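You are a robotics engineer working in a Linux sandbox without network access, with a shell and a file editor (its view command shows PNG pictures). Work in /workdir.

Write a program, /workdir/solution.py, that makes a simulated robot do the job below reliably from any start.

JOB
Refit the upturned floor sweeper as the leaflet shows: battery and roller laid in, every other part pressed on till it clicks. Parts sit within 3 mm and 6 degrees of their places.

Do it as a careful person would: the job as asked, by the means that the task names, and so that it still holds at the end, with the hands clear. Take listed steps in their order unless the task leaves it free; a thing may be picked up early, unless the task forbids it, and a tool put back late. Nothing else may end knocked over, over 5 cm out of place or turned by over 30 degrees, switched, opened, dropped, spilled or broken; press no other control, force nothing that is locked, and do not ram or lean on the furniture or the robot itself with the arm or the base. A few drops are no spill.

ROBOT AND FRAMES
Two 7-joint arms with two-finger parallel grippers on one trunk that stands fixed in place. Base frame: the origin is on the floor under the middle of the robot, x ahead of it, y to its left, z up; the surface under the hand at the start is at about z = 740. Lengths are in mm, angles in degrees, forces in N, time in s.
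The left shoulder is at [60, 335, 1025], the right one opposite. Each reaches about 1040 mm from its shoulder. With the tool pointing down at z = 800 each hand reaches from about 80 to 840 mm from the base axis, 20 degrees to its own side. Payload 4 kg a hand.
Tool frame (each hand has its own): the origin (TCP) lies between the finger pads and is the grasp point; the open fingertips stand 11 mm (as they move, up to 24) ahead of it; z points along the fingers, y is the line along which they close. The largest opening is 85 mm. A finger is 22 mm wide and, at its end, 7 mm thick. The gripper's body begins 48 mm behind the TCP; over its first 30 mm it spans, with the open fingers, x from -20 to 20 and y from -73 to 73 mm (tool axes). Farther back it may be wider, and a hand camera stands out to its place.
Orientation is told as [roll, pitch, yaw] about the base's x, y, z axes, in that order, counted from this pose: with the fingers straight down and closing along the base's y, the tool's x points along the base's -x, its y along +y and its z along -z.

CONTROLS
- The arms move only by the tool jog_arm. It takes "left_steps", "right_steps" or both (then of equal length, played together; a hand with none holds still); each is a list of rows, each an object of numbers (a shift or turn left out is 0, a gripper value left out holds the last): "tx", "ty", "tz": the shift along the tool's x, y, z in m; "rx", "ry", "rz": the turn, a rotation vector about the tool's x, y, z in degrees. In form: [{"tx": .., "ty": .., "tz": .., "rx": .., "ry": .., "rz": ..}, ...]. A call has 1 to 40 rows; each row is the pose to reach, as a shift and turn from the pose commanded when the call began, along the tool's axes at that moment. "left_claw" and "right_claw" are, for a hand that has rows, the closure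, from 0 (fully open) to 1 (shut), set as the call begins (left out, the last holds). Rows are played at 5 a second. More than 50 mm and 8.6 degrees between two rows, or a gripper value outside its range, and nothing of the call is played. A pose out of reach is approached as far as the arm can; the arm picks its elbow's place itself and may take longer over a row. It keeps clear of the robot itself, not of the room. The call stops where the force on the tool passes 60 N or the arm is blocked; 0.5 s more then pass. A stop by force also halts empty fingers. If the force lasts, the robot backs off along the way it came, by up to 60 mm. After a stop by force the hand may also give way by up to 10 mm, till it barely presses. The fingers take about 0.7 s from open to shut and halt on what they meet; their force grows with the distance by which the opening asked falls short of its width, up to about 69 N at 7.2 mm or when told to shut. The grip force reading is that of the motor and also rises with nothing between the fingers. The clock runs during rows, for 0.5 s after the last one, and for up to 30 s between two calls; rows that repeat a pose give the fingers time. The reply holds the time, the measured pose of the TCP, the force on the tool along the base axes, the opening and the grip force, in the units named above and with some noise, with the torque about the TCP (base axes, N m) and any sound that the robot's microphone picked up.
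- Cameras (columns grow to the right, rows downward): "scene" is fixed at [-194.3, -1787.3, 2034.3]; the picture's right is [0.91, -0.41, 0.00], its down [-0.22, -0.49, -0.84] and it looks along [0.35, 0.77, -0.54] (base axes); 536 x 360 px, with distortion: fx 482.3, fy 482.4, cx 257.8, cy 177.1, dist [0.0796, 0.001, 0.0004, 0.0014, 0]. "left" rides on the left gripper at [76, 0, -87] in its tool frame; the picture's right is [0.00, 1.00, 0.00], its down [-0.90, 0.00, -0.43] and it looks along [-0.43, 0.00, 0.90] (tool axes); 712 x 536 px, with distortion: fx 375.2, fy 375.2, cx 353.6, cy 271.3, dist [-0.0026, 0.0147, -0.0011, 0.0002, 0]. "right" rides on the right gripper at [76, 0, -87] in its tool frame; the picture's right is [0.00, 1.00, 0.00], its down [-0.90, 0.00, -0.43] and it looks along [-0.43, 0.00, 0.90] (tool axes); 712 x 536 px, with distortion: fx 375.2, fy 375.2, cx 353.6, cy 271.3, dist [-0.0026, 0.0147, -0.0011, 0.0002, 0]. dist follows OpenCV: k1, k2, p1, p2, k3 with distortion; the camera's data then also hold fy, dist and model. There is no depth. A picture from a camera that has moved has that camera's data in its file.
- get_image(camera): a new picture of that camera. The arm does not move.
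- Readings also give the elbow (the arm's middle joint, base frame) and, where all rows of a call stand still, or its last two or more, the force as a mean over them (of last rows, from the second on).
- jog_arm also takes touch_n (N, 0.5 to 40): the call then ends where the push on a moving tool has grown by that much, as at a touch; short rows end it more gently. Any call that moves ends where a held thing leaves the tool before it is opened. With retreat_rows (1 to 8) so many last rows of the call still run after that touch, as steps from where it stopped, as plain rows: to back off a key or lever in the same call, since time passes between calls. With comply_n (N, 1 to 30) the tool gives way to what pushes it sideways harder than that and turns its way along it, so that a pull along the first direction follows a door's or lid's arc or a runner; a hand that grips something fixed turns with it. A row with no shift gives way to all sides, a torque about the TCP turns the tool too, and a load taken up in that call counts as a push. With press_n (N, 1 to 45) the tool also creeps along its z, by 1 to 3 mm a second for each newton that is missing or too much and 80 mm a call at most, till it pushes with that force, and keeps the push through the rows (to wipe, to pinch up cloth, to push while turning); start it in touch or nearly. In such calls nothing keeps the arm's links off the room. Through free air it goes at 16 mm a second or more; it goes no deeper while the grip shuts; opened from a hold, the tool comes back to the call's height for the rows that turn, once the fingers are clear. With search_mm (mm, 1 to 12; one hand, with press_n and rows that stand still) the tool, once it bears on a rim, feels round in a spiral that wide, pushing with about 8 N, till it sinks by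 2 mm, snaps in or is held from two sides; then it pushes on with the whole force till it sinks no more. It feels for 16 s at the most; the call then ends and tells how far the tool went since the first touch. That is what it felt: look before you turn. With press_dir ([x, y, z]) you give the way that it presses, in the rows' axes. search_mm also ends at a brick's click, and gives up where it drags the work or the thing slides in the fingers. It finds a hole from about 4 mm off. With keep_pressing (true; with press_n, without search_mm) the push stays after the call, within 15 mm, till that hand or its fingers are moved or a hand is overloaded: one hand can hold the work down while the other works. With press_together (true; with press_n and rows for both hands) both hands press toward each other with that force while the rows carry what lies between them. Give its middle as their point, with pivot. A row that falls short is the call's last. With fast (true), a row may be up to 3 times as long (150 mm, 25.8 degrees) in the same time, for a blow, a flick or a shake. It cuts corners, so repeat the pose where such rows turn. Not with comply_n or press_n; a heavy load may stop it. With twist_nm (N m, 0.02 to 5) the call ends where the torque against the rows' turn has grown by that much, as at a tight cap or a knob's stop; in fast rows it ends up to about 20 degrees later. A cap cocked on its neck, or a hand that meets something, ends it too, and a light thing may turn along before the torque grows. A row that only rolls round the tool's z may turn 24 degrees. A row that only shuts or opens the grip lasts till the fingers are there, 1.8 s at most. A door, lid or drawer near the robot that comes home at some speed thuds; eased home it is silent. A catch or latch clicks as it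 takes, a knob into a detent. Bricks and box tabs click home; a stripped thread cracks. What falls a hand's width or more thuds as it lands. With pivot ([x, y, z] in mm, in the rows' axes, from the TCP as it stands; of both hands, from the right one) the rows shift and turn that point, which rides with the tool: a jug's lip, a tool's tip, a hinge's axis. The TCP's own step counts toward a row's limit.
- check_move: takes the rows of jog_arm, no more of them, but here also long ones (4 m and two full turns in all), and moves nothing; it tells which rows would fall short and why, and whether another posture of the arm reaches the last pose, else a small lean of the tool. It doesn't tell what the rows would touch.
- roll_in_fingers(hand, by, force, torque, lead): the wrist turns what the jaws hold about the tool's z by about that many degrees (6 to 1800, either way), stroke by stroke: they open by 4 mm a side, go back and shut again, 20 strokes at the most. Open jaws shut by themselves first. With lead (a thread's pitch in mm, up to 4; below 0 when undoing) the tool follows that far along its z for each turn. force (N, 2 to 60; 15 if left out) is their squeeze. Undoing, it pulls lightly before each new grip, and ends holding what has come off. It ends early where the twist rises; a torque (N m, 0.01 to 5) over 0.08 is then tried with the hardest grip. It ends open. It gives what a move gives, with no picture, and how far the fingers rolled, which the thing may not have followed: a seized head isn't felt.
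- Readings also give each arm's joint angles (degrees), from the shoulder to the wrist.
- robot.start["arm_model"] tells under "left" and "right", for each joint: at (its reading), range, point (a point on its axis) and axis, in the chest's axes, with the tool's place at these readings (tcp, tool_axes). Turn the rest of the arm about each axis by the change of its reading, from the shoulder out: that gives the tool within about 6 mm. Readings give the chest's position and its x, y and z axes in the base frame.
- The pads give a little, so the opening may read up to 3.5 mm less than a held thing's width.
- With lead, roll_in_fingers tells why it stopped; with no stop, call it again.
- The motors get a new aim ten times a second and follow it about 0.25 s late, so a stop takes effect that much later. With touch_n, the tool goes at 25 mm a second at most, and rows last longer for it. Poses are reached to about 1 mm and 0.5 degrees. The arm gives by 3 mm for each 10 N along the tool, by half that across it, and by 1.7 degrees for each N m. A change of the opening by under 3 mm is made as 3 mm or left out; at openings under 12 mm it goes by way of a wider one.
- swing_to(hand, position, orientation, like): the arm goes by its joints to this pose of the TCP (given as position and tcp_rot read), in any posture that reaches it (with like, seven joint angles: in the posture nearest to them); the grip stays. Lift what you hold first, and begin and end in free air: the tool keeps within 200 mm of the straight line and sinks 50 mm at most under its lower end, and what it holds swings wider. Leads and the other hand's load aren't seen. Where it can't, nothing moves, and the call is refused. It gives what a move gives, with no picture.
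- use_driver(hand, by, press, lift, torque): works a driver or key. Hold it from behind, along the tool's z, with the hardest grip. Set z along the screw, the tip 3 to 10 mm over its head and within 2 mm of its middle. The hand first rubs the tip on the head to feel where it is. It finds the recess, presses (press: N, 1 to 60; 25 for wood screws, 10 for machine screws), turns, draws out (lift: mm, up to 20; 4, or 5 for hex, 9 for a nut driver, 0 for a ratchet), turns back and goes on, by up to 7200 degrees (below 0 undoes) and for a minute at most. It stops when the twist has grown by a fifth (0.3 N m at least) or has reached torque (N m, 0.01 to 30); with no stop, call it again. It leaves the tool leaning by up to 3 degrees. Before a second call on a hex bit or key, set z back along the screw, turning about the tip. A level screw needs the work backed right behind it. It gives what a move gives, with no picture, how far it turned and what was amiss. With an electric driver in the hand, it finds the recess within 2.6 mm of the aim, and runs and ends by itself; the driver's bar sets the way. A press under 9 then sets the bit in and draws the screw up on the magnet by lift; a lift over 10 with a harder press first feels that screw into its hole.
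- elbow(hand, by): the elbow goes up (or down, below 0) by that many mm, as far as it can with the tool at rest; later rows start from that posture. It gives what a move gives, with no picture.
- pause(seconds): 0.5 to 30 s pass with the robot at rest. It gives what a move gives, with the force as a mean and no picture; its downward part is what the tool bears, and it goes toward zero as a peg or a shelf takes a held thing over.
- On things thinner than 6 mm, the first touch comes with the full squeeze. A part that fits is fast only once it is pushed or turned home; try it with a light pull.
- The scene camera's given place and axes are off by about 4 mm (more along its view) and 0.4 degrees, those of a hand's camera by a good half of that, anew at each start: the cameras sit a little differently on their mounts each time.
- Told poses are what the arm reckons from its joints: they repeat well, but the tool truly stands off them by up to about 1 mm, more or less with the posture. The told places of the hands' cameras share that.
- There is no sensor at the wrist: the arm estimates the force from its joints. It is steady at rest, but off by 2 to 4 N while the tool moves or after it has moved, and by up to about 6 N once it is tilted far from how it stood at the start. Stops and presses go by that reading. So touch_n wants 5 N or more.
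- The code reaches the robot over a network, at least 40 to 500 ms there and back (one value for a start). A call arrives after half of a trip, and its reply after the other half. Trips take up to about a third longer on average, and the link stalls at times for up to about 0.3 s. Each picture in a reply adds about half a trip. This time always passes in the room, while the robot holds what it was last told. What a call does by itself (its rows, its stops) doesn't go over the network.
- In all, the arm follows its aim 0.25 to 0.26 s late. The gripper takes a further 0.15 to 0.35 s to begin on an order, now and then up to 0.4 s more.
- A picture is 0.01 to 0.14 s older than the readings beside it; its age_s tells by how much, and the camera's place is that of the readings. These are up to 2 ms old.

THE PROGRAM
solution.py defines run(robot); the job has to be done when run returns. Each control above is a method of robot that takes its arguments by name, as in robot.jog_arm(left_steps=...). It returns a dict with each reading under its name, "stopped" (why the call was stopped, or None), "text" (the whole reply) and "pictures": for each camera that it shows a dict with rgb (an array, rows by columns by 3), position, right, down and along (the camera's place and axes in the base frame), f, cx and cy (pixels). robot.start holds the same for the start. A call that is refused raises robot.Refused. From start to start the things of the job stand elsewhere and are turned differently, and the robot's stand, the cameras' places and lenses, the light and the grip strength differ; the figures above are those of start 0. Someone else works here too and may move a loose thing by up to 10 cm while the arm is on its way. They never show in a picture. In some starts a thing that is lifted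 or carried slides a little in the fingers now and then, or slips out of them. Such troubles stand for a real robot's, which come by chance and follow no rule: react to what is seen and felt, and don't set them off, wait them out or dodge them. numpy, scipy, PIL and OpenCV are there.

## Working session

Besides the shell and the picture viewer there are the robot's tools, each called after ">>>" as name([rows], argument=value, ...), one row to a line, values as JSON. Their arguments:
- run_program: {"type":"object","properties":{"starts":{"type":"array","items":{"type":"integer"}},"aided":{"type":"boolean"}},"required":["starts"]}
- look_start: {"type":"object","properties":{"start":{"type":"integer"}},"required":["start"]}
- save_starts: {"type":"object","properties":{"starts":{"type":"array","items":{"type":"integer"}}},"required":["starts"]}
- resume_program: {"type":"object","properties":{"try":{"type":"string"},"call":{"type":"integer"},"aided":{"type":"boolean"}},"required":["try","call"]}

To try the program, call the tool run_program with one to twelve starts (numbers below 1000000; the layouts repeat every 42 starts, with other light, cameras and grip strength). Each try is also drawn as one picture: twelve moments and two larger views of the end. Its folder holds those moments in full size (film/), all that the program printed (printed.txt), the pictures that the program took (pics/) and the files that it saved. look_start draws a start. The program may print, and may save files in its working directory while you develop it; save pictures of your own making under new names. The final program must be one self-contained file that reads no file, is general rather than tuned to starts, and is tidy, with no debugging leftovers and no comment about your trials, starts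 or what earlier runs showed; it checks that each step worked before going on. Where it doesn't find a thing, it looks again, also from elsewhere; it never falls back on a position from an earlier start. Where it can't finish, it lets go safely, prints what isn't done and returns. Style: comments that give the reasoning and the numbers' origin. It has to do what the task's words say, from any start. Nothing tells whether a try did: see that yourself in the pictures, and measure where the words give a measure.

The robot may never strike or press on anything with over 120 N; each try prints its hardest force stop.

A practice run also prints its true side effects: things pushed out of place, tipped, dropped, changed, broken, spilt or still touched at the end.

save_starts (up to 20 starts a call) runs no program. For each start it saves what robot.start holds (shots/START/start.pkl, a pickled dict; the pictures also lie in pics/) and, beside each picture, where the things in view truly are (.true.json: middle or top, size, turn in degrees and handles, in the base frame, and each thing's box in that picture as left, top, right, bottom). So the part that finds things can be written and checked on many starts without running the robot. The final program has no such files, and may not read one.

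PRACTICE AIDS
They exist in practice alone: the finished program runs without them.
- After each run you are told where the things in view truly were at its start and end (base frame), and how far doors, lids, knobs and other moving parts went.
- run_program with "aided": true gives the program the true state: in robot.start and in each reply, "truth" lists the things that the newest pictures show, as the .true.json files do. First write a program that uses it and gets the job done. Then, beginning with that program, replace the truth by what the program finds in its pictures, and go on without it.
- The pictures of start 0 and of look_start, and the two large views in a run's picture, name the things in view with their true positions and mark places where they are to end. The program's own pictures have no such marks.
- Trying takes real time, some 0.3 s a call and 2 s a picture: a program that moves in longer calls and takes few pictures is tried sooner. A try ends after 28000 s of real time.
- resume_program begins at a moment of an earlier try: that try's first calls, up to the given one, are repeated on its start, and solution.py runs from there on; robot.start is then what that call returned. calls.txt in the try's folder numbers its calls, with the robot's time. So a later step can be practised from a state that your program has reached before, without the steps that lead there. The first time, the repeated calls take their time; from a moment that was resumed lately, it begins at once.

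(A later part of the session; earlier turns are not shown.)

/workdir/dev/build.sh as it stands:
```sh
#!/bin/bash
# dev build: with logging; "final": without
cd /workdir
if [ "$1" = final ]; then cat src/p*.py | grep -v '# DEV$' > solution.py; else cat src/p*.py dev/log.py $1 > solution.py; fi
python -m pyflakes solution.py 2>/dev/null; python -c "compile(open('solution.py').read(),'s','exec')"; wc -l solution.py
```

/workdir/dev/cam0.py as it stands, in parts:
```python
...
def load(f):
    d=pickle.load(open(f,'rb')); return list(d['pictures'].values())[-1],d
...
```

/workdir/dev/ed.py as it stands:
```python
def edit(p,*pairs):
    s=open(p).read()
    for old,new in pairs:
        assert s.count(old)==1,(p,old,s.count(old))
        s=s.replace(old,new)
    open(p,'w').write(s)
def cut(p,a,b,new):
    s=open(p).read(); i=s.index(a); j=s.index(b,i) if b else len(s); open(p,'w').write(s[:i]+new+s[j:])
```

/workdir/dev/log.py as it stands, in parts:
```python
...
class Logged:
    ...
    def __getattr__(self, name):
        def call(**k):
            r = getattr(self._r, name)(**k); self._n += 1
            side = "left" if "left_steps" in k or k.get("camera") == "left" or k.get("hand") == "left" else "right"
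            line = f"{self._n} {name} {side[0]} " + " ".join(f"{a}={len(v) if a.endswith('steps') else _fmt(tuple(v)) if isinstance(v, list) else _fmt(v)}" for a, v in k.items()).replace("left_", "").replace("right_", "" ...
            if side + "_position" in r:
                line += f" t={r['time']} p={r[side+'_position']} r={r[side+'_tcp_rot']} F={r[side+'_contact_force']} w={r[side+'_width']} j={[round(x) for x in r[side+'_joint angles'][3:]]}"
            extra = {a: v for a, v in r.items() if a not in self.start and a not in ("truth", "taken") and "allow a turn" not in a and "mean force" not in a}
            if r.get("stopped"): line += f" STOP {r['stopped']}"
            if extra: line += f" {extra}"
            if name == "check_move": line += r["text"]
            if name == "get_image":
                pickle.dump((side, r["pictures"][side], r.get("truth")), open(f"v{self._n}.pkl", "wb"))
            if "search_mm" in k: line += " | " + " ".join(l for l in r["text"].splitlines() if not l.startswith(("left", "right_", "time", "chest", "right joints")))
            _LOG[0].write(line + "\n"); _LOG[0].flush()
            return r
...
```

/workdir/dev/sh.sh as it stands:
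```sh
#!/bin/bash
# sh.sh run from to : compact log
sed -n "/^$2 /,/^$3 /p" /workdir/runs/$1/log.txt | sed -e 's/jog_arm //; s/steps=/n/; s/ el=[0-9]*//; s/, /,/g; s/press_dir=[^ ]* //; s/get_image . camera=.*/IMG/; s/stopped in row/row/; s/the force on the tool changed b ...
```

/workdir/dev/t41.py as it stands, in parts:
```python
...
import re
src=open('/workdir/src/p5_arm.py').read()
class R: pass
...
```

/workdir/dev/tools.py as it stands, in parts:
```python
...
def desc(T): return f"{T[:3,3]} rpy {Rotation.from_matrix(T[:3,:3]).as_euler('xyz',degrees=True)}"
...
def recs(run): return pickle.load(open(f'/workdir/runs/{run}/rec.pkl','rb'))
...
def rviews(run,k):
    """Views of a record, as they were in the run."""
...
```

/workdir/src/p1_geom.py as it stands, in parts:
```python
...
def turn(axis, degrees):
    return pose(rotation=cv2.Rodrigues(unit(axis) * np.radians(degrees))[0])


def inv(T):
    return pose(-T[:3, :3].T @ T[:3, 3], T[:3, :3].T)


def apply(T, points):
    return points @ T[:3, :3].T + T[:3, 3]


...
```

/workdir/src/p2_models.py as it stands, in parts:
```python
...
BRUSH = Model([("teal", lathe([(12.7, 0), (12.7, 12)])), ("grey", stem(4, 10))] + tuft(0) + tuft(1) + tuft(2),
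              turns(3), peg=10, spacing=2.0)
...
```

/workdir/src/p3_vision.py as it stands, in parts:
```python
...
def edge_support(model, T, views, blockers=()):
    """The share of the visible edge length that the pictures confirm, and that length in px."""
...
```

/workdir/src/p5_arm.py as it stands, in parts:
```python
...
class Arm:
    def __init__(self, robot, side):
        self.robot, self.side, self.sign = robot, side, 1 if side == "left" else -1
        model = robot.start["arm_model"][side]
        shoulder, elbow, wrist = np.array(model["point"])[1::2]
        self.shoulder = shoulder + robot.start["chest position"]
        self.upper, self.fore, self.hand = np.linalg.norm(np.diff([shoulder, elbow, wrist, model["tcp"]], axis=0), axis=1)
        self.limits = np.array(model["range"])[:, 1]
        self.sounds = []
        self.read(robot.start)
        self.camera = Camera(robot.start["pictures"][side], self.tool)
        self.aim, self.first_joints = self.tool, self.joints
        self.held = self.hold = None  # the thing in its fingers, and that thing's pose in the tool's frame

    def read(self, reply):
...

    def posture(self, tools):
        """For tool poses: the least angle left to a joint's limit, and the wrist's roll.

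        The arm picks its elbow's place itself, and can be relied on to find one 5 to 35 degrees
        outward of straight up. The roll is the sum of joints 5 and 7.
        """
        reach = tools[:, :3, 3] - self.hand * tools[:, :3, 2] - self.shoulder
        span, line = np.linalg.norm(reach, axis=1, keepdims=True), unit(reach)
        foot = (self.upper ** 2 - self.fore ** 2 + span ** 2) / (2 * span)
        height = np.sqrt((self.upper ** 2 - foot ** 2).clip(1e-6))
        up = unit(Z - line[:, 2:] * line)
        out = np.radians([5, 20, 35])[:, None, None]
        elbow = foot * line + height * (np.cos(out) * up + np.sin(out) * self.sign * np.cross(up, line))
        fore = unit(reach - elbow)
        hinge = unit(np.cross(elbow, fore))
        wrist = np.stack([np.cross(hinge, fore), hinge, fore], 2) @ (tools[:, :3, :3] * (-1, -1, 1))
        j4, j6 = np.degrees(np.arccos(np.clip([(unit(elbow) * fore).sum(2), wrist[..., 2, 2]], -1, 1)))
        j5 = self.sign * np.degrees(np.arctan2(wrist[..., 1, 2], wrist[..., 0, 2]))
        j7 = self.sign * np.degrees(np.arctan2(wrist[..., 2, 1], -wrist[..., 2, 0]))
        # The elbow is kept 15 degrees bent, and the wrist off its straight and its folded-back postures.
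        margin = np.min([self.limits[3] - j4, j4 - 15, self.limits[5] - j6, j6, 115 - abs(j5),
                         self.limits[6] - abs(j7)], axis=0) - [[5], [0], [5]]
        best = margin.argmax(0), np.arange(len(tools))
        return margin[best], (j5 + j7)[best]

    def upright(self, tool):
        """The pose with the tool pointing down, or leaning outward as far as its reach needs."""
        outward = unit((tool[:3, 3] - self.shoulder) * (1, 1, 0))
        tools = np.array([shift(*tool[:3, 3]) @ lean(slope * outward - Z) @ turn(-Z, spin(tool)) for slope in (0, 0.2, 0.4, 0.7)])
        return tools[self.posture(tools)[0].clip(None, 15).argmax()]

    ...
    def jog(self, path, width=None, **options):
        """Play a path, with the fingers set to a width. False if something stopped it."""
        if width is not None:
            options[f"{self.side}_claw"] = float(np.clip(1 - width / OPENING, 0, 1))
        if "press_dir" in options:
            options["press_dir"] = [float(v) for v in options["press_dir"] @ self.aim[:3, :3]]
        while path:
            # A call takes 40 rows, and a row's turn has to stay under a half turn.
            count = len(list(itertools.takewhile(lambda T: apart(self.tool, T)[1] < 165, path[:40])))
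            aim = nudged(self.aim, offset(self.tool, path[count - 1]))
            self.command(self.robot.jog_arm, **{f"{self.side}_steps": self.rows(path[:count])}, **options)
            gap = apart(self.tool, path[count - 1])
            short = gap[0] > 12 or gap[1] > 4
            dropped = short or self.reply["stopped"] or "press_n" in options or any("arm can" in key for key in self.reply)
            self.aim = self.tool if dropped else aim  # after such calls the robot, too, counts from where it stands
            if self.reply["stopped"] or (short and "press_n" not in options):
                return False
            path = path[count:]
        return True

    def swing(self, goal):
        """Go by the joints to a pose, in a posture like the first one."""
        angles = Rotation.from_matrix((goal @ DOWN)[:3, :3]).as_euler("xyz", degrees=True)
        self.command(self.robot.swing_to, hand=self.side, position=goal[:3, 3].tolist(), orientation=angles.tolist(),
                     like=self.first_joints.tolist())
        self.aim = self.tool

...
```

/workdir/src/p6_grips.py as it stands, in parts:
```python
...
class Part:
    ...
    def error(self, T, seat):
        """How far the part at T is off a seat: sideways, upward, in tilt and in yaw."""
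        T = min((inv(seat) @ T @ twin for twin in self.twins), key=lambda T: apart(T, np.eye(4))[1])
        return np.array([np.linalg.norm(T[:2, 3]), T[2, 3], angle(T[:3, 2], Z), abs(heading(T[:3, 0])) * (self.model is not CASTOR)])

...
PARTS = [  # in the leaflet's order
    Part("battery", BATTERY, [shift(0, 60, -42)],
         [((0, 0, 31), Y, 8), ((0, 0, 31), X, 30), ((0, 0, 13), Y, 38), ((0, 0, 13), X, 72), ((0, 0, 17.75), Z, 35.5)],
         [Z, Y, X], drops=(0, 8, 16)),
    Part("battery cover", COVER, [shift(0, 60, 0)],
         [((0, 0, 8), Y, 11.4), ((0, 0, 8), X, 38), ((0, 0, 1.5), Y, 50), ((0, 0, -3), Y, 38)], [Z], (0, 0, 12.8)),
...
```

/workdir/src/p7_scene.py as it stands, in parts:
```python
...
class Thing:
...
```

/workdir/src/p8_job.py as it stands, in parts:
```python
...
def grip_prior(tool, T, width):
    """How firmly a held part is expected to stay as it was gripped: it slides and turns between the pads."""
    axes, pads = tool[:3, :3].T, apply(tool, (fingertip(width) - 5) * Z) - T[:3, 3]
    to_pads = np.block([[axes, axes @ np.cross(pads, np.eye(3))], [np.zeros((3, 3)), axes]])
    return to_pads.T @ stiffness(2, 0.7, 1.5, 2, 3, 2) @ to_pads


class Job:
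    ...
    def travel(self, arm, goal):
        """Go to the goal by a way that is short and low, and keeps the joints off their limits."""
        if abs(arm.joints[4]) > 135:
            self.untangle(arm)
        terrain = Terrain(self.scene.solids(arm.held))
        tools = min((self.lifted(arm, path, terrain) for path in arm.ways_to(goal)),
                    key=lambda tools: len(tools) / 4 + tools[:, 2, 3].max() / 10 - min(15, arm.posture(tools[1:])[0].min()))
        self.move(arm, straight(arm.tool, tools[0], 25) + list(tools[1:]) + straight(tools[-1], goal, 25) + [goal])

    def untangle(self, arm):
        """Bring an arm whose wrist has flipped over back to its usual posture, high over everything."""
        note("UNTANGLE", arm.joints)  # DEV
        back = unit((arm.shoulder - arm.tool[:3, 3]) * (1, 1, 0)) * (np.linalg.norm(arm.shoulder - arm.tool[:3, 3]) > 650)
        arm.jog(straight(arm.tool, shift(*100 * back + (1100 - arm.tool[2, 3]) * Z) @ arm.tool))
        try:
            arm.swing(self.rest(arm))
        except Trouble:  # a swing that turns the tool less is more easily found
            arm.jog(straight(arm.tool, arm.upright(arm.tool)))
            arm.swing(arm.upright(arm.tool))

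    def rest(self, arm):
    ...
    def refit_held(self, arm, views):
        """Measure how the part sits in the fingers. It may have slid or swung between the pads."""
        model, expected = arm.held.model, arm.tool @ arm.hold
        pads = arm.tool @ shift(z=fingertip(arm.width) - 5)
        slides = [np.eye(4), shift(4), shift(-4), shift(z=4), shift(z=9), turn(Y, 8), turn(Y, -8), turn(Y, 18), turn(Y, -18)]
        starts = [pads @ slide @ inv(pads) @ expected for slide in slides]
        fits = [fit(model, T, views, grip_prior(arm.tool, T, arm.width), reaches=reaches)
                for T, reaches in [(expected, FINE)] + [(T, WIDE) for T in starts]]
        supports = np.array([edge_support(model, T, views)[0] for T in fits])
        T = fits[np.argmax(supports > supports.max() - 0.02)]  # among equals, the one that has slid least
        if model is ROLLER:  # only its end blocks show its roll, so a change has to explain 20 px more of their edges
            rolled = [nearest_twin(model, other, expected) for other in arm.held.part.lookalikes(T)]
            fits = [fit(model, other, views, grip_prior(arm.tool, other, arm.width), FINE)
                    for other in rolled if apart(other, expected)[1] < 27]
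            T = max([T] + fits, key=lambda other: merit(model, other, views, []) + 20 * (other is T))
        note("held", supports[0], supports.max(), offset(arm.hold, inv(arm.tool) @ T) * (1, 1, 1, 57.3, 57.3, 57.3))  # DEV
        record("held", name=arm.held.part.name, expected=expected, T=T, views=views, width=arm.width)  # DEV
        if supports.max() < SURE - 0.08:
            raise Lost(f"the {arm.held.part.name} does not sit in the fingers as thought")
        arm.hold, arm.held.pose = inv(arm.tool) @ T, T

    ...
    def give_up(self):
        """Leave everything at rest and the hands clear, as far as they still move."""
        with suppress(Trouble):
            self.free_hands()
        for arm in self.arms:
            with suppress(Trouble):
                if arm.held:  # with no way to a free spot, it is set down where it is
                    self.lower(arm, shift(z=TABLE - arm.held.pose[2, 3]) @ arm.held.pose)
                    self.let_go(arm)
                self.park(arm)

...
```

View /workdir/runs/022_start62/film.png

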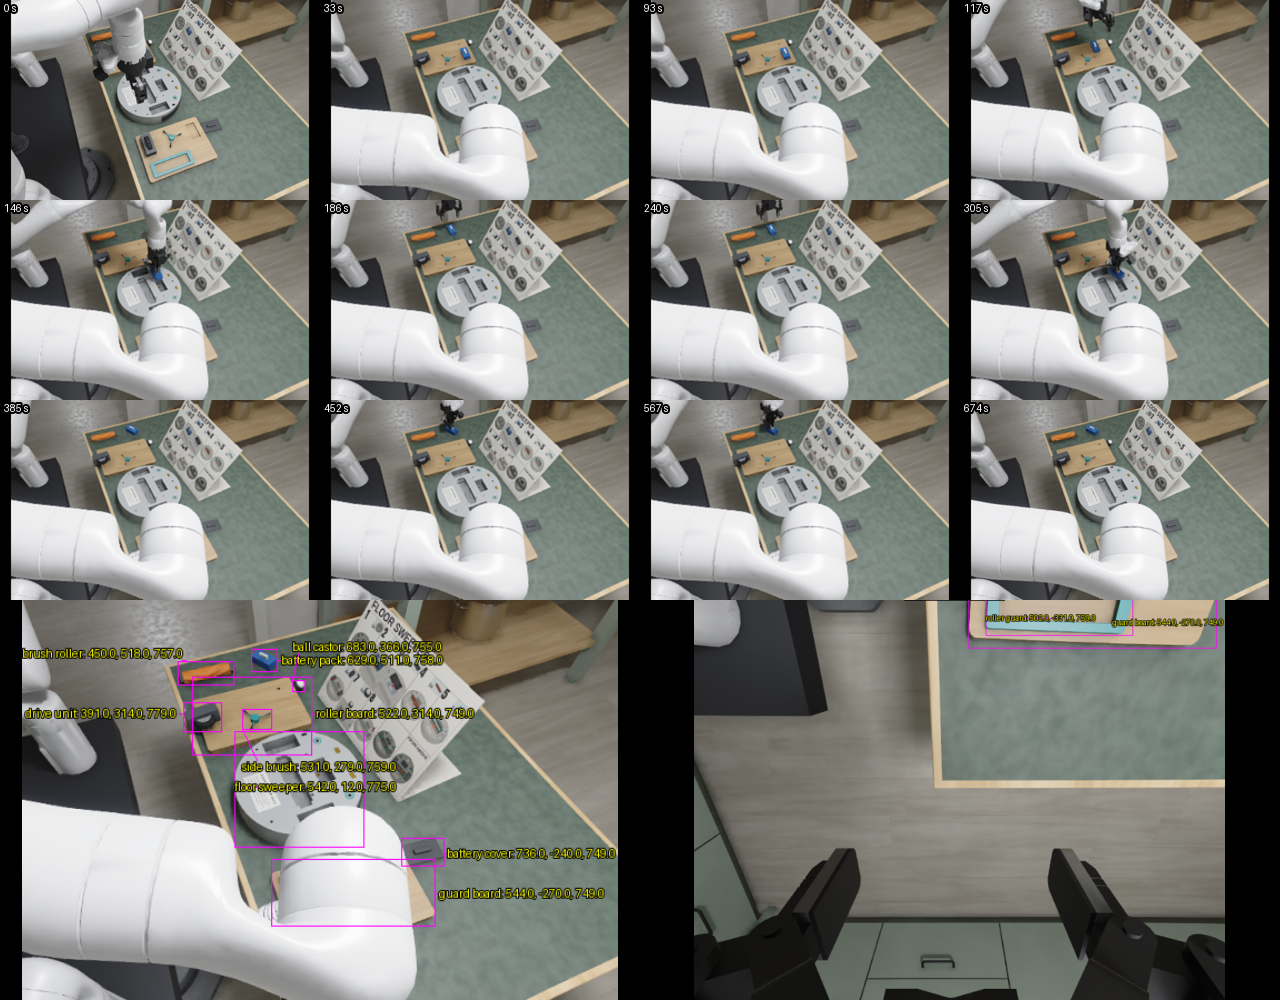

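```bash
cd /workdir && grep -n "arm can" runs/022_start62/log.txt | head -3 | cut -c1-420; dev/sh.sh 022_start62 26 50 330 | grep -v "^# found" | head -50
```

```text
8:8 jog_arm l steps=16 t=19.6 p=[521.3, 64.7, 1040.1] r=[0.1, 0.3, 176.7] F=[-0.6, 0.1, 0.3] w=85.3 j=[67, 54, 101, -61] {'left hand out of reach, approached as far as the arm can': 'row 14 (row 14: joint 1 at its end (1 is at the shoulder); short by 4.0 mm and 3.0 degrees)'}
68:48 jog_arm l steps=15 t=145.7 p=[602.1, 71.9, 874.4] r=[0.2, 0.2, -89.0] F=[-0.9, -0.4, -0.3] w=8.0 j=[67, 75, 95, -154] {'left hand out of reach, approached as far as the arm can': 'row 12 (row 12: joint 1 at its end (1 is at the shoulder); short by 29.0 mm and 0.0 degrees)'}
92:66 jog_arm l steps=20 t=197.8 p=[606.5, 72.3, 873.1] r=[0.3, -0.2, -89.2] F=[-1.3, 0.1, -1.3] w=8.0 j=[67, 73, 94, -153] {'left hand out of reach, approached as far as the arm can': 'row 17 (row 17: joint 1 at its end (1 is at the shoulder); short by 30.0 mm and 0.0 degrees)'}
26 IMG
# state battery [263.7,-9.8,0.4,2.7] False
# route battery left 30.00 <[623.7,277.2,809.9] [-0.2,-0.4,178.3]> <[603.4,14.3,768.0] [0.0,0.0,-89.0]>
27 r n16 p=[379.9,-479.2,1080.6] r=[0.1,0.0,-90.1] F=[-0.2,1.7,1.3] w=85.3 j=[94,0,80,115]
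28 l n16 p=[624.1,276.5,859.8] r=[0.2,-0.4,178.2] F=[-2.1,-0.7,0.3] w=85.3 j=[76,47,72,-34]
29 IMG
# refit battery 0.86 <[623.4,276.7,757.9] [0.2,0.7,-91.9]> [0.8,0.8]
30 l n5 claw=0.41 p=[622.8,275.4,840.1] r=[-0.6,-0.1,177.7] F=[-2.4,-0.7,0.9] w=50.4 j=[78,49,70,-35]
31 l n8 touch_n=10 p=[622.5,276.4,808.9] r=[-0.9,0.5,178.2] F=[-0.8,-0.9,0.2] w=50.4 j=[80,52,66,-38]
32 l n1 claw=1.00 p=[622.7,276.3,809.3] r=[-0.9,0.5,178.2] F=[-0.8,-0.9,0.2] w=0.0 j=[80,51,66,-38]
33 l n1 claw=0.41 p=[622.7,276.3,809.2] r=[-0.9,0.5,178.2] F=[-0.8,-1.0,0.1] w=50.4 j=[80,51,66,-38]
# TROUBLE the fingers did not close on the battery as planned
34 l n1 claw=0.30 p=[622.7,276.3,809.2] r=[-0.9,0.5,178.2] F=[-0.8,-1.0,0.0] w=59.2 j=[80,51,66,-38]
35 l n3 p=[622.7,275.8,844.6] r=[-0.9,0.5,178.2] F=[-1.2,0.0,-1.3] w=59.2 j=[79,50,70,-36]
36 l n5 claw=0.00 p=[622.9,275.2,864.2] r=[-0.9,0.5,178.2] F=[-0.8,0.0,-1.2] w=85.3 j=[78,47,72,-35]
37 l n22 p=[592.3,251.7,970.0] r=[-0.2,0.0,39.9] F=[0.3,0.1,-2.1] w=85.3 j=[74,61,96,92]
38 IMG
39 l n20 p=[660.8,262.8,970.1] r=[0.1,-0.2,160.2] F=[-2.9,-0.3,-1.0] w=85.3 j=[55,48,92,-10]
40 IMG
41 l n20 p=[617.2,317.0,970.1] r=[0.1,0.0,-80.3] F=[-1.4,-1.8,-0.3] w=85.3 j=[69,26,78,-117]
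42 IMG
# state battery [334.5,-10.0,0.7,1.7] False
# route battery left 8.00 <[590.2,349.2,812.0] [-0.3,-0.7,-90.7]> <[603.4,14.3,776.0] [0.0,0.0,-89.0]>
43 l n7 p=[589.9,349.8,862.0] r=[-0.4,-0.3,-90.6] F=[-1.5,-1.7,-0.3] w=85.3 j=[85,32,62,-110]
44 IMG
# refit battery 0.74 <[590.3,348.3,757.7] [-0.2,0.3,-90.7]> [0.6,1.0]
45 l n5 claw=0.67 p=[590.7,347.9,841.6] r=[-0.4,-0.1,-91.0] F=[-1.9,-0.6,-0.3] w=27.9 j=[86,33,59,-110]
46 l n7 touch_n=10 p=[590.1,347.6,811.6] r=[-0.3,0.3,-90.5] F=[-1.8,-1.3,0.4] w=27.9 j=[88,34,55,-112]
47 l n1 claw=1.00 p=[590.2,347.7,811.8] r=[-0.2,0.3,-90.5] F=[-1.6,-1.5,0.3] w=8.0 j=[88,34,55,-112]
48 l n15 p=[602.1,71.9,874.4] r=[0.2,0.2,-89.0] F=[-0.9,-0.4,-0.3] w=8.0 j=[67,75,95,-154] {'left hand out of reach,approached as far as the arm can': 'row 12 (row 12: joint 1 at its end (1 is at the shoulder); short by 29.0 mm and 0.0 degrees)'}
# TROUBLE the left arm did not get through: None
49 l n18 p=[624.2,512.7,803.9] r=[0.1,0.2,-89.6] F=[-2.0,-1.9,-2.3] w=8.0 j=[73,82,92,-114]
50 l n6 touch_n=8 p=[624.8,512.7,793.7] r=[0.1,0.2,-89.6] F=[-1.2,-1.7,2.3] w=8.0 j=[74,82,91,-114] STOP row 6 (left hand): TOUCH
```

```bash
cd /workdir && head -12 runs/022_start62/calls.txt | cut -c1-200; python - <<'E'
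import pickle,numpy as np,glob
for d in sorted(glob.glob('runs/022*')):
    st=pickle.load(open(d+'/start.pkl','rb'))
    print(d[-7:],st['left_joint angles'],st['left_elbow'],st['right_joint angles'],st['right_elbow'],st['chest position'])
m=st['arm_model']['left']; print(m['range'],m['axis'],m['at'],m['point'])
m=st['arm_model']['right']; print(m['range'],m['axis'],m['at'])
E
dev/sh.sh 022_start62 1 14 120 | grep -v IMG;  dev/sh.sh 022_start61 1 14 120 | grep -v IMG; grep -l "arm can" runs/0*/log.txt | wc -l;  grep -h -o "joint . at its end" runs/0*/log.txt | sort | uniq -c; grep -c "joint 1 at its end" runs/0*/log.txt | grep -v ":0"
```

```text
1 4.2 s jog_arm
2 6.7 s jog_arm
3 7.0 s get_image
4 11.0 s jog_arm
5 11.2 s get_image
6 15.3 s jog_arm
7 15.6 s get_image
8 19.6 s jog_arm
9 19.9 s get_image
10 24.2 s jog_arm
11 24.5 s get_image
12 28.8 s jog_arm
start53 [9.0, 20.8, -29.1, 81.7, 10.1, 80.1, 141.8] [205.1, 313.0, 1419.2] [-13.6, 29.9, -49.6, 80.1, 22.7, 80.2, 144.0] [258.1, -386.0, 1392.1] [0.2, -0.1, 1024.6]
start54 [-16.4, 27.8, -48.0, 84.1, 20.8, 77.3, 147.2] [242.0, 391.1, 1399.2] [-26.0, 32.5, -66.7, 81.4, 29.6, 85.0, 140.3] [255.1, -435.0, 1383.0] [-0.0, -0.1, 1024.9]
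start57 [-14.1, 17.0, -29.9, 86.1, 8.6, 79.2, 163.8] [174.9, 365.1, 1428.0] [-25.9, 30.5, -60.2, 87.5, 26.8, 77.4, 143.3] [243.9, -429.1, 1390.2] [0.1, 0.1, 1024.9]
start58 [-3.2, 15.8, -36.6, 82.4, 9.4, 84.9, 146.8] [170.0, 343.0, 1430.9] [-4.6, 19.7, -43.5, 82.7, 13.5, 82.9, 141.1] [197.1, -348.0, 1422.1] [0.0, 0.0, 1024.9]
start60 [-9.0, 20.1, -48.5, 84.0, 15.1, 82.6, 140.2] [197.1, 359.1, 1422.1] [-45.0, 33.3, -76.7, 86.1, 32.5, 86.0, 148.1] [212.8, -497.1, 1380.2] [0.0, 0.1, 1024.7]
start61 [-5.0, 15.3, -36.9, 86.4, 9.2, 81.4, 147.7] [166.1, 346.0, 1431.9] [-38.9, 19.0, -75.5, 90.1, 18.5, 85.1, 142.6] [155.9, -420.0, 1424.9] [-0.0, -0.0, 1024.9]
start62 [134.4, -39.8, 87.6, 90.2, 39.9, 91.4, 133.5] [253.0, 511.0, 1352.0] [-11.7, 16.2, -46.8, 80.7, 11.7, 87.9, 145.6] [169.1, -359.9, 1430.0] [0.0, 0.0, 1024.9]
start63 [13.4, 20.6, -23.8, 79.9, 8.3, 81.2, 142.8] [203.0, 302.0, 1420.0] [-24.1, 29.7, -60.8, 81.1, 25.8, 83.9, 143.9] [242.2, -420.9, 1392.9] [0.0, 0.0, 1024.6]
[[-175.0, 175.0], [-126.0, 126.0], [-175.0, 175.0], [2.0, 145.0], [-175.0, 175.0], [-117.0, 117.0], [-175.0, 175.0]] [[0.0, 0.0, -1.0], [0.2309, 0.973, 0.0], [0.3421, -0.0812, 0.9361], [0.5792, 0.8027, -0.142], [0.7883, -0.5959, -0.1531], [0.603, 0.7977, 0.0001], [0.0, 0.0002, -1.0]] [13.35, 20.59, -23.83, 79.93, 8.27, 81.2, 142.84] [[60.0, 330.0, -128.4], [61.2, 335.2, 0.0], [134.7, 324.3, 196.9], [203.0, 302.1, 394.8], [363.6, 172.8, 363.8], [447.0, 109.6, 347.6], [446.9, 109.4, 180.1]]
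[[-175.0, 175.0], [-126.0, 126.0], [-175.0, 175.0], [2.0, 145.0], [-175.0, 175.0], [-117.0, 117.0], [-175.0, 175.0]] [[0.0, 0.0, 1.0], [0.4078, 0.9131, 0.0], [-0.4521, 0.2019, -0.8688], [-0.4939, 0.7545, 0.4323], [-0.8035, -0.586, 0.1048], [-0.5893, 0.8079, -0.0005], [-0.0012, -0.0003, 1.0]] [-24.07, 29.68, -60.82, 81.15, 25.79, 83.92, 143.88]
1 r n16 p=[379.4,-480.4,1079.9] r=[0.1,0.0,-89.8] F=[-0.4,0.1,0.8] w=85.3 j=[94,2,80,113]
2 l n8 p=[609.9,300.2,1039.6] r=[0.1,0.1,15.0] F=[-2.6,-0.7,0.0] w=85.3 j=[61,49,98,133]
4 l n14 p=[559.4,449.9,1040.6] r=[0.0,-0.3,89.9] F=[-0.8,-1.2,0.2] w=85.3 j=[71,36,89,79]
6 l n14 p=[559.5,129.6,1039.6] r=[0.1,0.1,89.9] F=[-1.5,-0.4,0.2] w=85.3 j=[65,35,91,46]
8 l n16 p=[521.3,64.7,1040.1] r=[0.1,0.3,176.7] F=[-0.6,0.1,0.3] w=85.3 j=[67,54,101,-61] {'left hand out of reach,appro
10 l n16 p=[540.0,149.7,1040.1] r=[0.1,0.0,-90.1] F=[-0.2,-1.3,-0.2] w=85.3 j=[71,38,91,-137]
12 l n16 p=[540.5,330.4,1039.4] r=[0.0,-0.3,179.7] F=[-1.2,-1.0,0.3] w=85.3 j=[78,54,101,-42]
14 l n16 p=[379.4,480.7,1080.3] r=[0.0,0.3,90.3] F=[-0.4,-0.9,0.9] w=85.3 j=[95,44,103,62]
1 r n16 p=[379.7,-480.6,1079.8] r=[0.1,0.2,-90.1] F=[-0.7,2.1,-0.4] w=85.1 j=[93,8,81,106]
2 l n11 p=[609.6,300.3,1039.4] r=[0.0,0.0,14.9] F=[-0.8,-1.5,-1.3] w=85.1 j=[59,16,87,152]
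4 l n14 p=[559.0,449.1,1040.4] r=[-0.1,0.0,90.2] F=[0.3,-0.4,-0.1] w=85.1 j=[69,5,82,99]
6 l n14 p=[560.2,130.6,1038.8] r=[0.0,0.0,90.2] F=[1.7,0.9,0.7] w=85.1 j=[63,8,84,63]
8 l n15 p=[520.0,60.1,1039.5] r=[0.3,-0.1,179.9] F=[-0.3,0.3,-0.3] w=85.1 j=[65,-2,84,-28]
10 l n16 p=[539.3,149.1,1039.7] r=[-0.2,-0.1,-89.9] F=[1.5,-1.1,-0.6] w=85.1 j=[70,-13,83,-101]
12 l n16 p=[539.9,330.2,1039.6] r=[-0.1,0.1,-180.0] F=[-0.2,-0.6,-1.0] w=85.1 j=[77,-4,79,3]
14 l n16 p=[380.0,479.1,1079.9] r=[-0.1,0.2,90.1] F=[2.2,-0.1,-1.7] w=85.1 j=[94,-1,80,116]
3
     12 joint 1 at its end
      2 joint 4 at its end
      1 joint 7 at its end
runs/022_start62/log.txt:12
```

```bash
cd /workdir && python - <<'E'
import pickle,numpy as np,glob
seen={}
for f in sorted(glob.glob('shots/*/start.pkl'))+sorted(glob.glob('runs/*/start.pkl')):
    try: st=pickle.load(open(f,'rb'))
    except Exception: continue
    if st.get('time',0)>0: continue
    n=int(f.split('/')[1].split('start')[-1]); seen[n]=st
print(len(seen),sorted(seen))
J=np.array([[st[s+'_joint angles'] for s in('left','right')] for st in seen.values()]).reshape(-1,7)
print(np.percentile(J,[0,2,50,98,100],axis=0).round())
for n,st in sorted(seen.items()):
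    for s in('left','right'):
        j=st[s+'_joint angles']
        if j[1]<10 or abs(j[0])>50 or j[5]<60 or abs(j[4])>45 or j[6]<120: print(n,s,j,st[s+'_position'],st[s+'_elbow'])
P=np.array([[st[s+'_position'] for s in('left','right')] for st in seen.values()]); print(P.min(0),P.max(0))
E
```

```text
52 [0, 1, 2, 3, 4, 5, 6, 7, 8, 9, 10, 11, 12, 13, 14, 15, 16, 17, 18, 19, 20, 21, 22, 23, 24, 25, 26, 27, 28, 29, 30, 31, 46, 48, 49, 50, 51, 53, 54, 55, 56, 57, 58, 59, 60, 61, 62, 63, 64, 69, 71, 72]
[[ -45.  -40.  -82.   70.  -30.   72. -159.]
 [ -40.   12.  -81.   74.  -22.   72. -153.]
 [ -11.   22.  -44.   84.   16.   82.  143.]
 [  30.   36.   64.   92.   36.   90.  164.]
 [ 134.   39.   88.   96.   40.   92.  171.]]
6 left [-3.8, 9.7, -27.0, 90.8, 4.4, 80.5, 156.4] [409.5, 209.7, 1079.6] [127.0, 341.1, 1440.1]
8 left [22.7, 33.6, 65.1, 75.8, -30.1, 88.7, -141.1] [531.3, 439.5, 1052.4] [282.9, 246.9, 1372.0]
10 left [23.4, 32.2, 49.3, 77.3, -24.2, 81.2, -154.9] [556.2, 372.0, 1018.0] [272.9, 246.1, 1378.2]
14 left [30.1, 16.3, 48.7, 95.6, -12.7, 73.8, -159.0] [453.7, 377.2, 1029.2] [169.9, 275.0, 1427.1]
56 left [41.2, 24.2, 64.8, 93.8, -22.4, 76.4, -153.3] [474.6, 353.1, 1020.8] [200.0, 220.1, 1405.9]
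62 left [134.4, -39.8, 87.6, 90.2, 39.9, 91.4, 133.5] [466.9, 279.8, 1054.4] [253.0, 511.0, 1352.0]
[[ 401.7   89.6 1006.5]
 [ 401.4 -327.  1011.2]] [[ 556.2  439.5 1104. ]
 [ 518.   -80.2 1111.5]]
```

```bash
cd /workdir && python - <<'E'
exec(open('dev/ed.py').read())
edit('src/p5_arm.py',
("        self.aim, self.first_joints = self.tool, self.joints\n","        self.aim = self.tool\n"),
('''    def posture(self, tools):''','''    def tangled(self):
        """Whether the shoulder or the wrist has flipped over, so that a joint would soon run into its stop."""
        return self.joints[1] < 0 or abs(self.joints[[0, 2, 4]]).max() > 135

    def posture(self, tools):'''),
('"""Go by the joints to a pose, in a posture like the first one."""','"""Go by the joints to a pose, in the usual posture: elbow up and bent, joints 1, 3 and 5 near their middles."""'),
("like=self.first_joints.tolist())","like=[-15, 20, 0, 85, 0, 80, 110])"))
edit('src/p8_job.py',
("        if abs(arm.joints[4]) > 135:\n","        if arm.tangled():\n"),
('"""Bring an arm whose wrist has flipped over back to its usual posture, high over everything."""','"""Bring an arm back to its usual posture, high over everything. Where it can\'t, it has to work as it is."""'),
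('''            arm.swing(arm.upright(arm.tool))
''','''            with suppress(Trouble):
                arm.swing(arm.upright(arm.tool))
'''))
edit('src/p6_grips.py',
('"""How far the part at T is off a seat: sideways, upward, in tilt and in yaw."""','"""How far the part at T is off a seat: sideways (level with the sweeper\'s floor), upward, in tilt and in yaw."""'),
("        return np.array([np.linalg.norm(T[:2, 3]), T[2, 3],","        aside = apply(T, -self.seats[0][2, 3] * Z)[:2]\n        return np.array([np.linalg.norm(aside), T[2, 3],"))
edit('dev/log.py',("r[side+'_joint angles'][3:]]","r[side+'_joint angles']]"))
E
cat > dev/odd.sh <<'E'
#!/bin/bash
python /workdir/dev/sum.py $1 | cut -c1-${2:-260} | grep -vE '^[ 0-9]{3} [a-z]+ [LR] w[0-9]+ tilt\([-0-9,]*\)( h0\.[5-9][0-9](\([-0-9,]*\))?)* d-?[0-6]\.[0-9]( S\([01]\.[0-9],-?[0-2]\.[0-9],[0-4],[01]\.[0-9]\))?( \[snap45\] S\([01]\.[0-9],-?0\.[0-9],0,[01]\.[0-9]\))?$' | grep -v '^$'
E
chmod +x dev/odd.sh; dev/build.sh; dev/sh.sh 022_start57 256 268 170 | grep -v IMG; cat dev/t25.py
```

```text
1894 solution.py
# sweeper 0.85 <[507.8,10.6,810.7] [-0.1,-0.1,-89.6]> [0.7,0.1]
# refit ball castor 0.75 <[628.7,11.2,810.5] [0.0,-0.0,-75.1]> [0.2,14.5]
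# state ball castor [0.2,-0.0,0.1,0.0] True
# state side brush [186.1,-51.4,1.6,0.2] False
# route side brush left 25.40 <[536.2,275.7,785.6] [1.4,-0.8,-179.8]> <[595.3,101.1,810.0] [0.0,0.0,-89.6]>
257 l n13 p=[537.6,276.3,836.1] r=[1.8,-0.9,-179.8] F=[0.5,2.6,0.6] w=84.7 j=[95,13,49,-17]
# refit side brush 0.78 <[528.8,275.2,757.3] [0.1,-0.2,150.1]> [1.3,1.6]
259 l n5 claw=0.47 p=[536.3,275.0,814.4] r=[0.1,-0.2,179.7] F=[0.8,0.8,-1.4] w=45.8 j=[97,15,45,-19]
260 l n8 touch_n=10 p=[535.7,274.6,783.8] r=[0.1,-0.2,-179.8] F=[1.0,0.5,-0.9] w=45.8 j=[98,16,40,-20]
261 l n1 claw=1.00 p=[535.8,275.4,784.3] r=[-0.2,-0.3,-179.7] F=[-0.1,-0.1,-1.6] w=24.8 j=[98,16,41,-21]
262 l n10 p=[602.3,100.5,856.5] r=[0.1,0.0,-179.7] F=[-1.7,-0.3,-0.6] w=24.5 j=[70,14,64,-32]
263 r n21 p=[520.0,-22.6,993.9] r=[40.6,-0.3,-10.2] F=[-0.4,0.4,0.7] w=85.0 j=[98,-30,39,172]
# sweeper 0.80 <[508.3,10.0,810.8] [-0.0,-0.3,-89.5]> [1.1,0.3]
# sweeper 0.84 <[510.1,10.8,810.7] [0.2,-0.2,-89.6]> [2.1,0.3]
# held 0.26 0.35 [-1.5,-0.0,2.5,-0.6,2.6,-2.1]
# TROUBLE the side brush does not sit in the fingers as thought
266 r n21 p=[377.6,-479.6,1078.3] r=[-0.5,0.2,-90.1] F=[0.8,2.4,1.0] w=85.0 j=[94,1,80,114]
267 l n18 p=[542.8,516.1,786.4] r=[-0.4,0.7,-119.8] F=[0.5,0.0,-1.1] w=24.5 j=[91,2,44,-41]
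268 l n6 touch_n=8 p=[543.4,516.6,779.8] r=[-0.4,0.7,-119.8] F=[-0.2,1.7,0.2] w=24.5 j=[91,4,43,-42] STOP row 6 (left hand): TOUCH
exec(open('/workdir/dev/tools.py').read())
run=sys.argv[1]; lo,hi=int(sys.argv[2]),int(sys.argv[3]); ims=[]
for kind,n,k in recs(run):
    if kind in('held','inspect') and lo<=n<=hi:
        V=rviews(run,k); m=MODELS[k['name']]
        print(kind,n,desc(k['T']),truth_of(V[-1],k['name'],k['T']))
        ims+=[overlay(m,k['T'],v,size=int(sys.argv[4]) if len(sys.argv)>4 else 390,gamma=.5) for v in V]
grid(ims,4 if len(sys.argv)<5 else 2)
```

```bash
cd /workdir && OMP_NUM_THREADS=1 python dev/t25.py 022_start57 264 265 500; python dev/sum.py 022_start57 | tail -4 | cut -c1-200
```

```text
held 265 [593.39 100.82 827.13] rpy [ -0.63   2.44 152.47] {'name': 'side brush', 'centre': [604.0, 103.0, 829.0], 'size': [82.0, 71.0, 23.0], 'yaw': -78.0, 'tilt': 3, 'foot_top_z': [815.0, 843.0]}
225 ballcas L w34 tilt(-6,38) h0.62 d1.1 S(0.6,1.6,3,0.0) [snap45] S(0.2,-0.0,0,0.0)
256 sidebru L w25 tilt(1,-1) h0.35(-2,-0,2,-1,3,-2) !265:the side brush does not sit in the fingers as thought d6.7 f(side brush 0.78 )
278 sidebru L w25 tilt(0,0) h0.70 d0.8 S(0.2,1.2,0,0.3) [snap45] S(0.1,-0.0,0,0.3)
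304 sidebru R w25 tilt(-0,-1) h0.59 d1.7 S(0.4,1.3,1,0.3) [snap45] S(0.2,-0.0,0,0.4)
```

View /workdir/tmp/a.png

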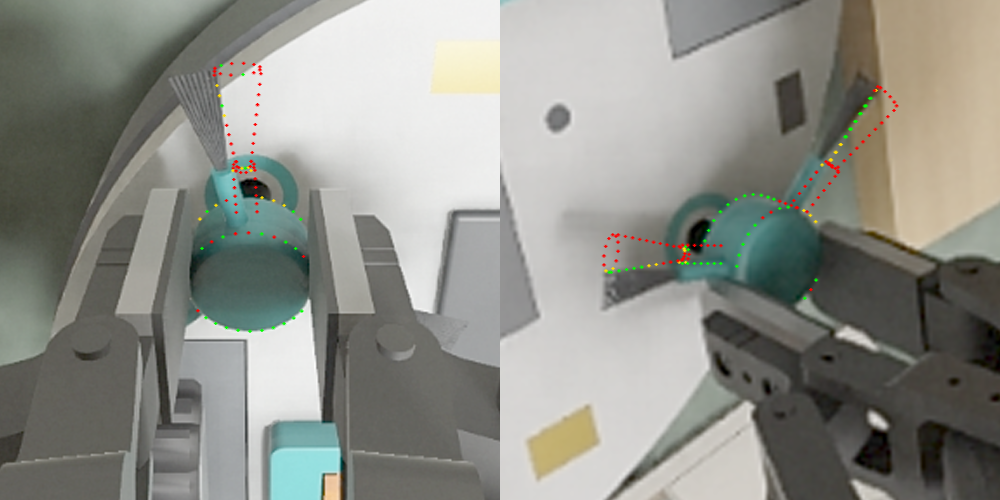

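```bash
cd /workdir && python - <<'E'
exec(open('dev/ed.py').read())
edit('src/p8_job.py',
("""        starts = [pads @ slide @ inv(pads) @ expected for slide in slides]
""","""        starts = [pads @ slide @ inv(pads) @ expected for slide in slides]
        if model is BRUSH:  # its round hub can also roll between them
            starts += [expected @ turn(Z, yaw) for yaw in (-24, -12, 12, 24)]
"""))
E
dev/build.sh; cat > dev/t45.py <<'E'
exec(open('/workdir/dev/tools.py').read())
class A: pass
run,call=sys.argv[1],int(sys.argv[2])
for kind,n,k in recs(run):
    if kind=='held' and n==call:
        part=[p for p in PARTS if p.name==k['name']][0]
        V=rviews(run,k); arm=A(); arm.tool=V[0].tool; arm.width=k['width']; arm.hold=inv(arm.tool)@k['expected']; arm.held=Thing(part.model,part)
        Job.refit_held(None,arm,V); print(desc(k['expected']),desc(arm.held.pose),edge_support(part.model,arm.held.pose,V))
E
OMP_NUM_THREADS=1 python dev/t45.py 022_start57 265
```

```text
1896 solution.py
[594.91 100.81 829.66] rpy [  0.12  -0.1  150.4 ] [593.6  100.69 827.35] rpy [ -1.19   3.12 162.05] (np.float64(0.6155011582756222), np.float64(757.359914280445))
```

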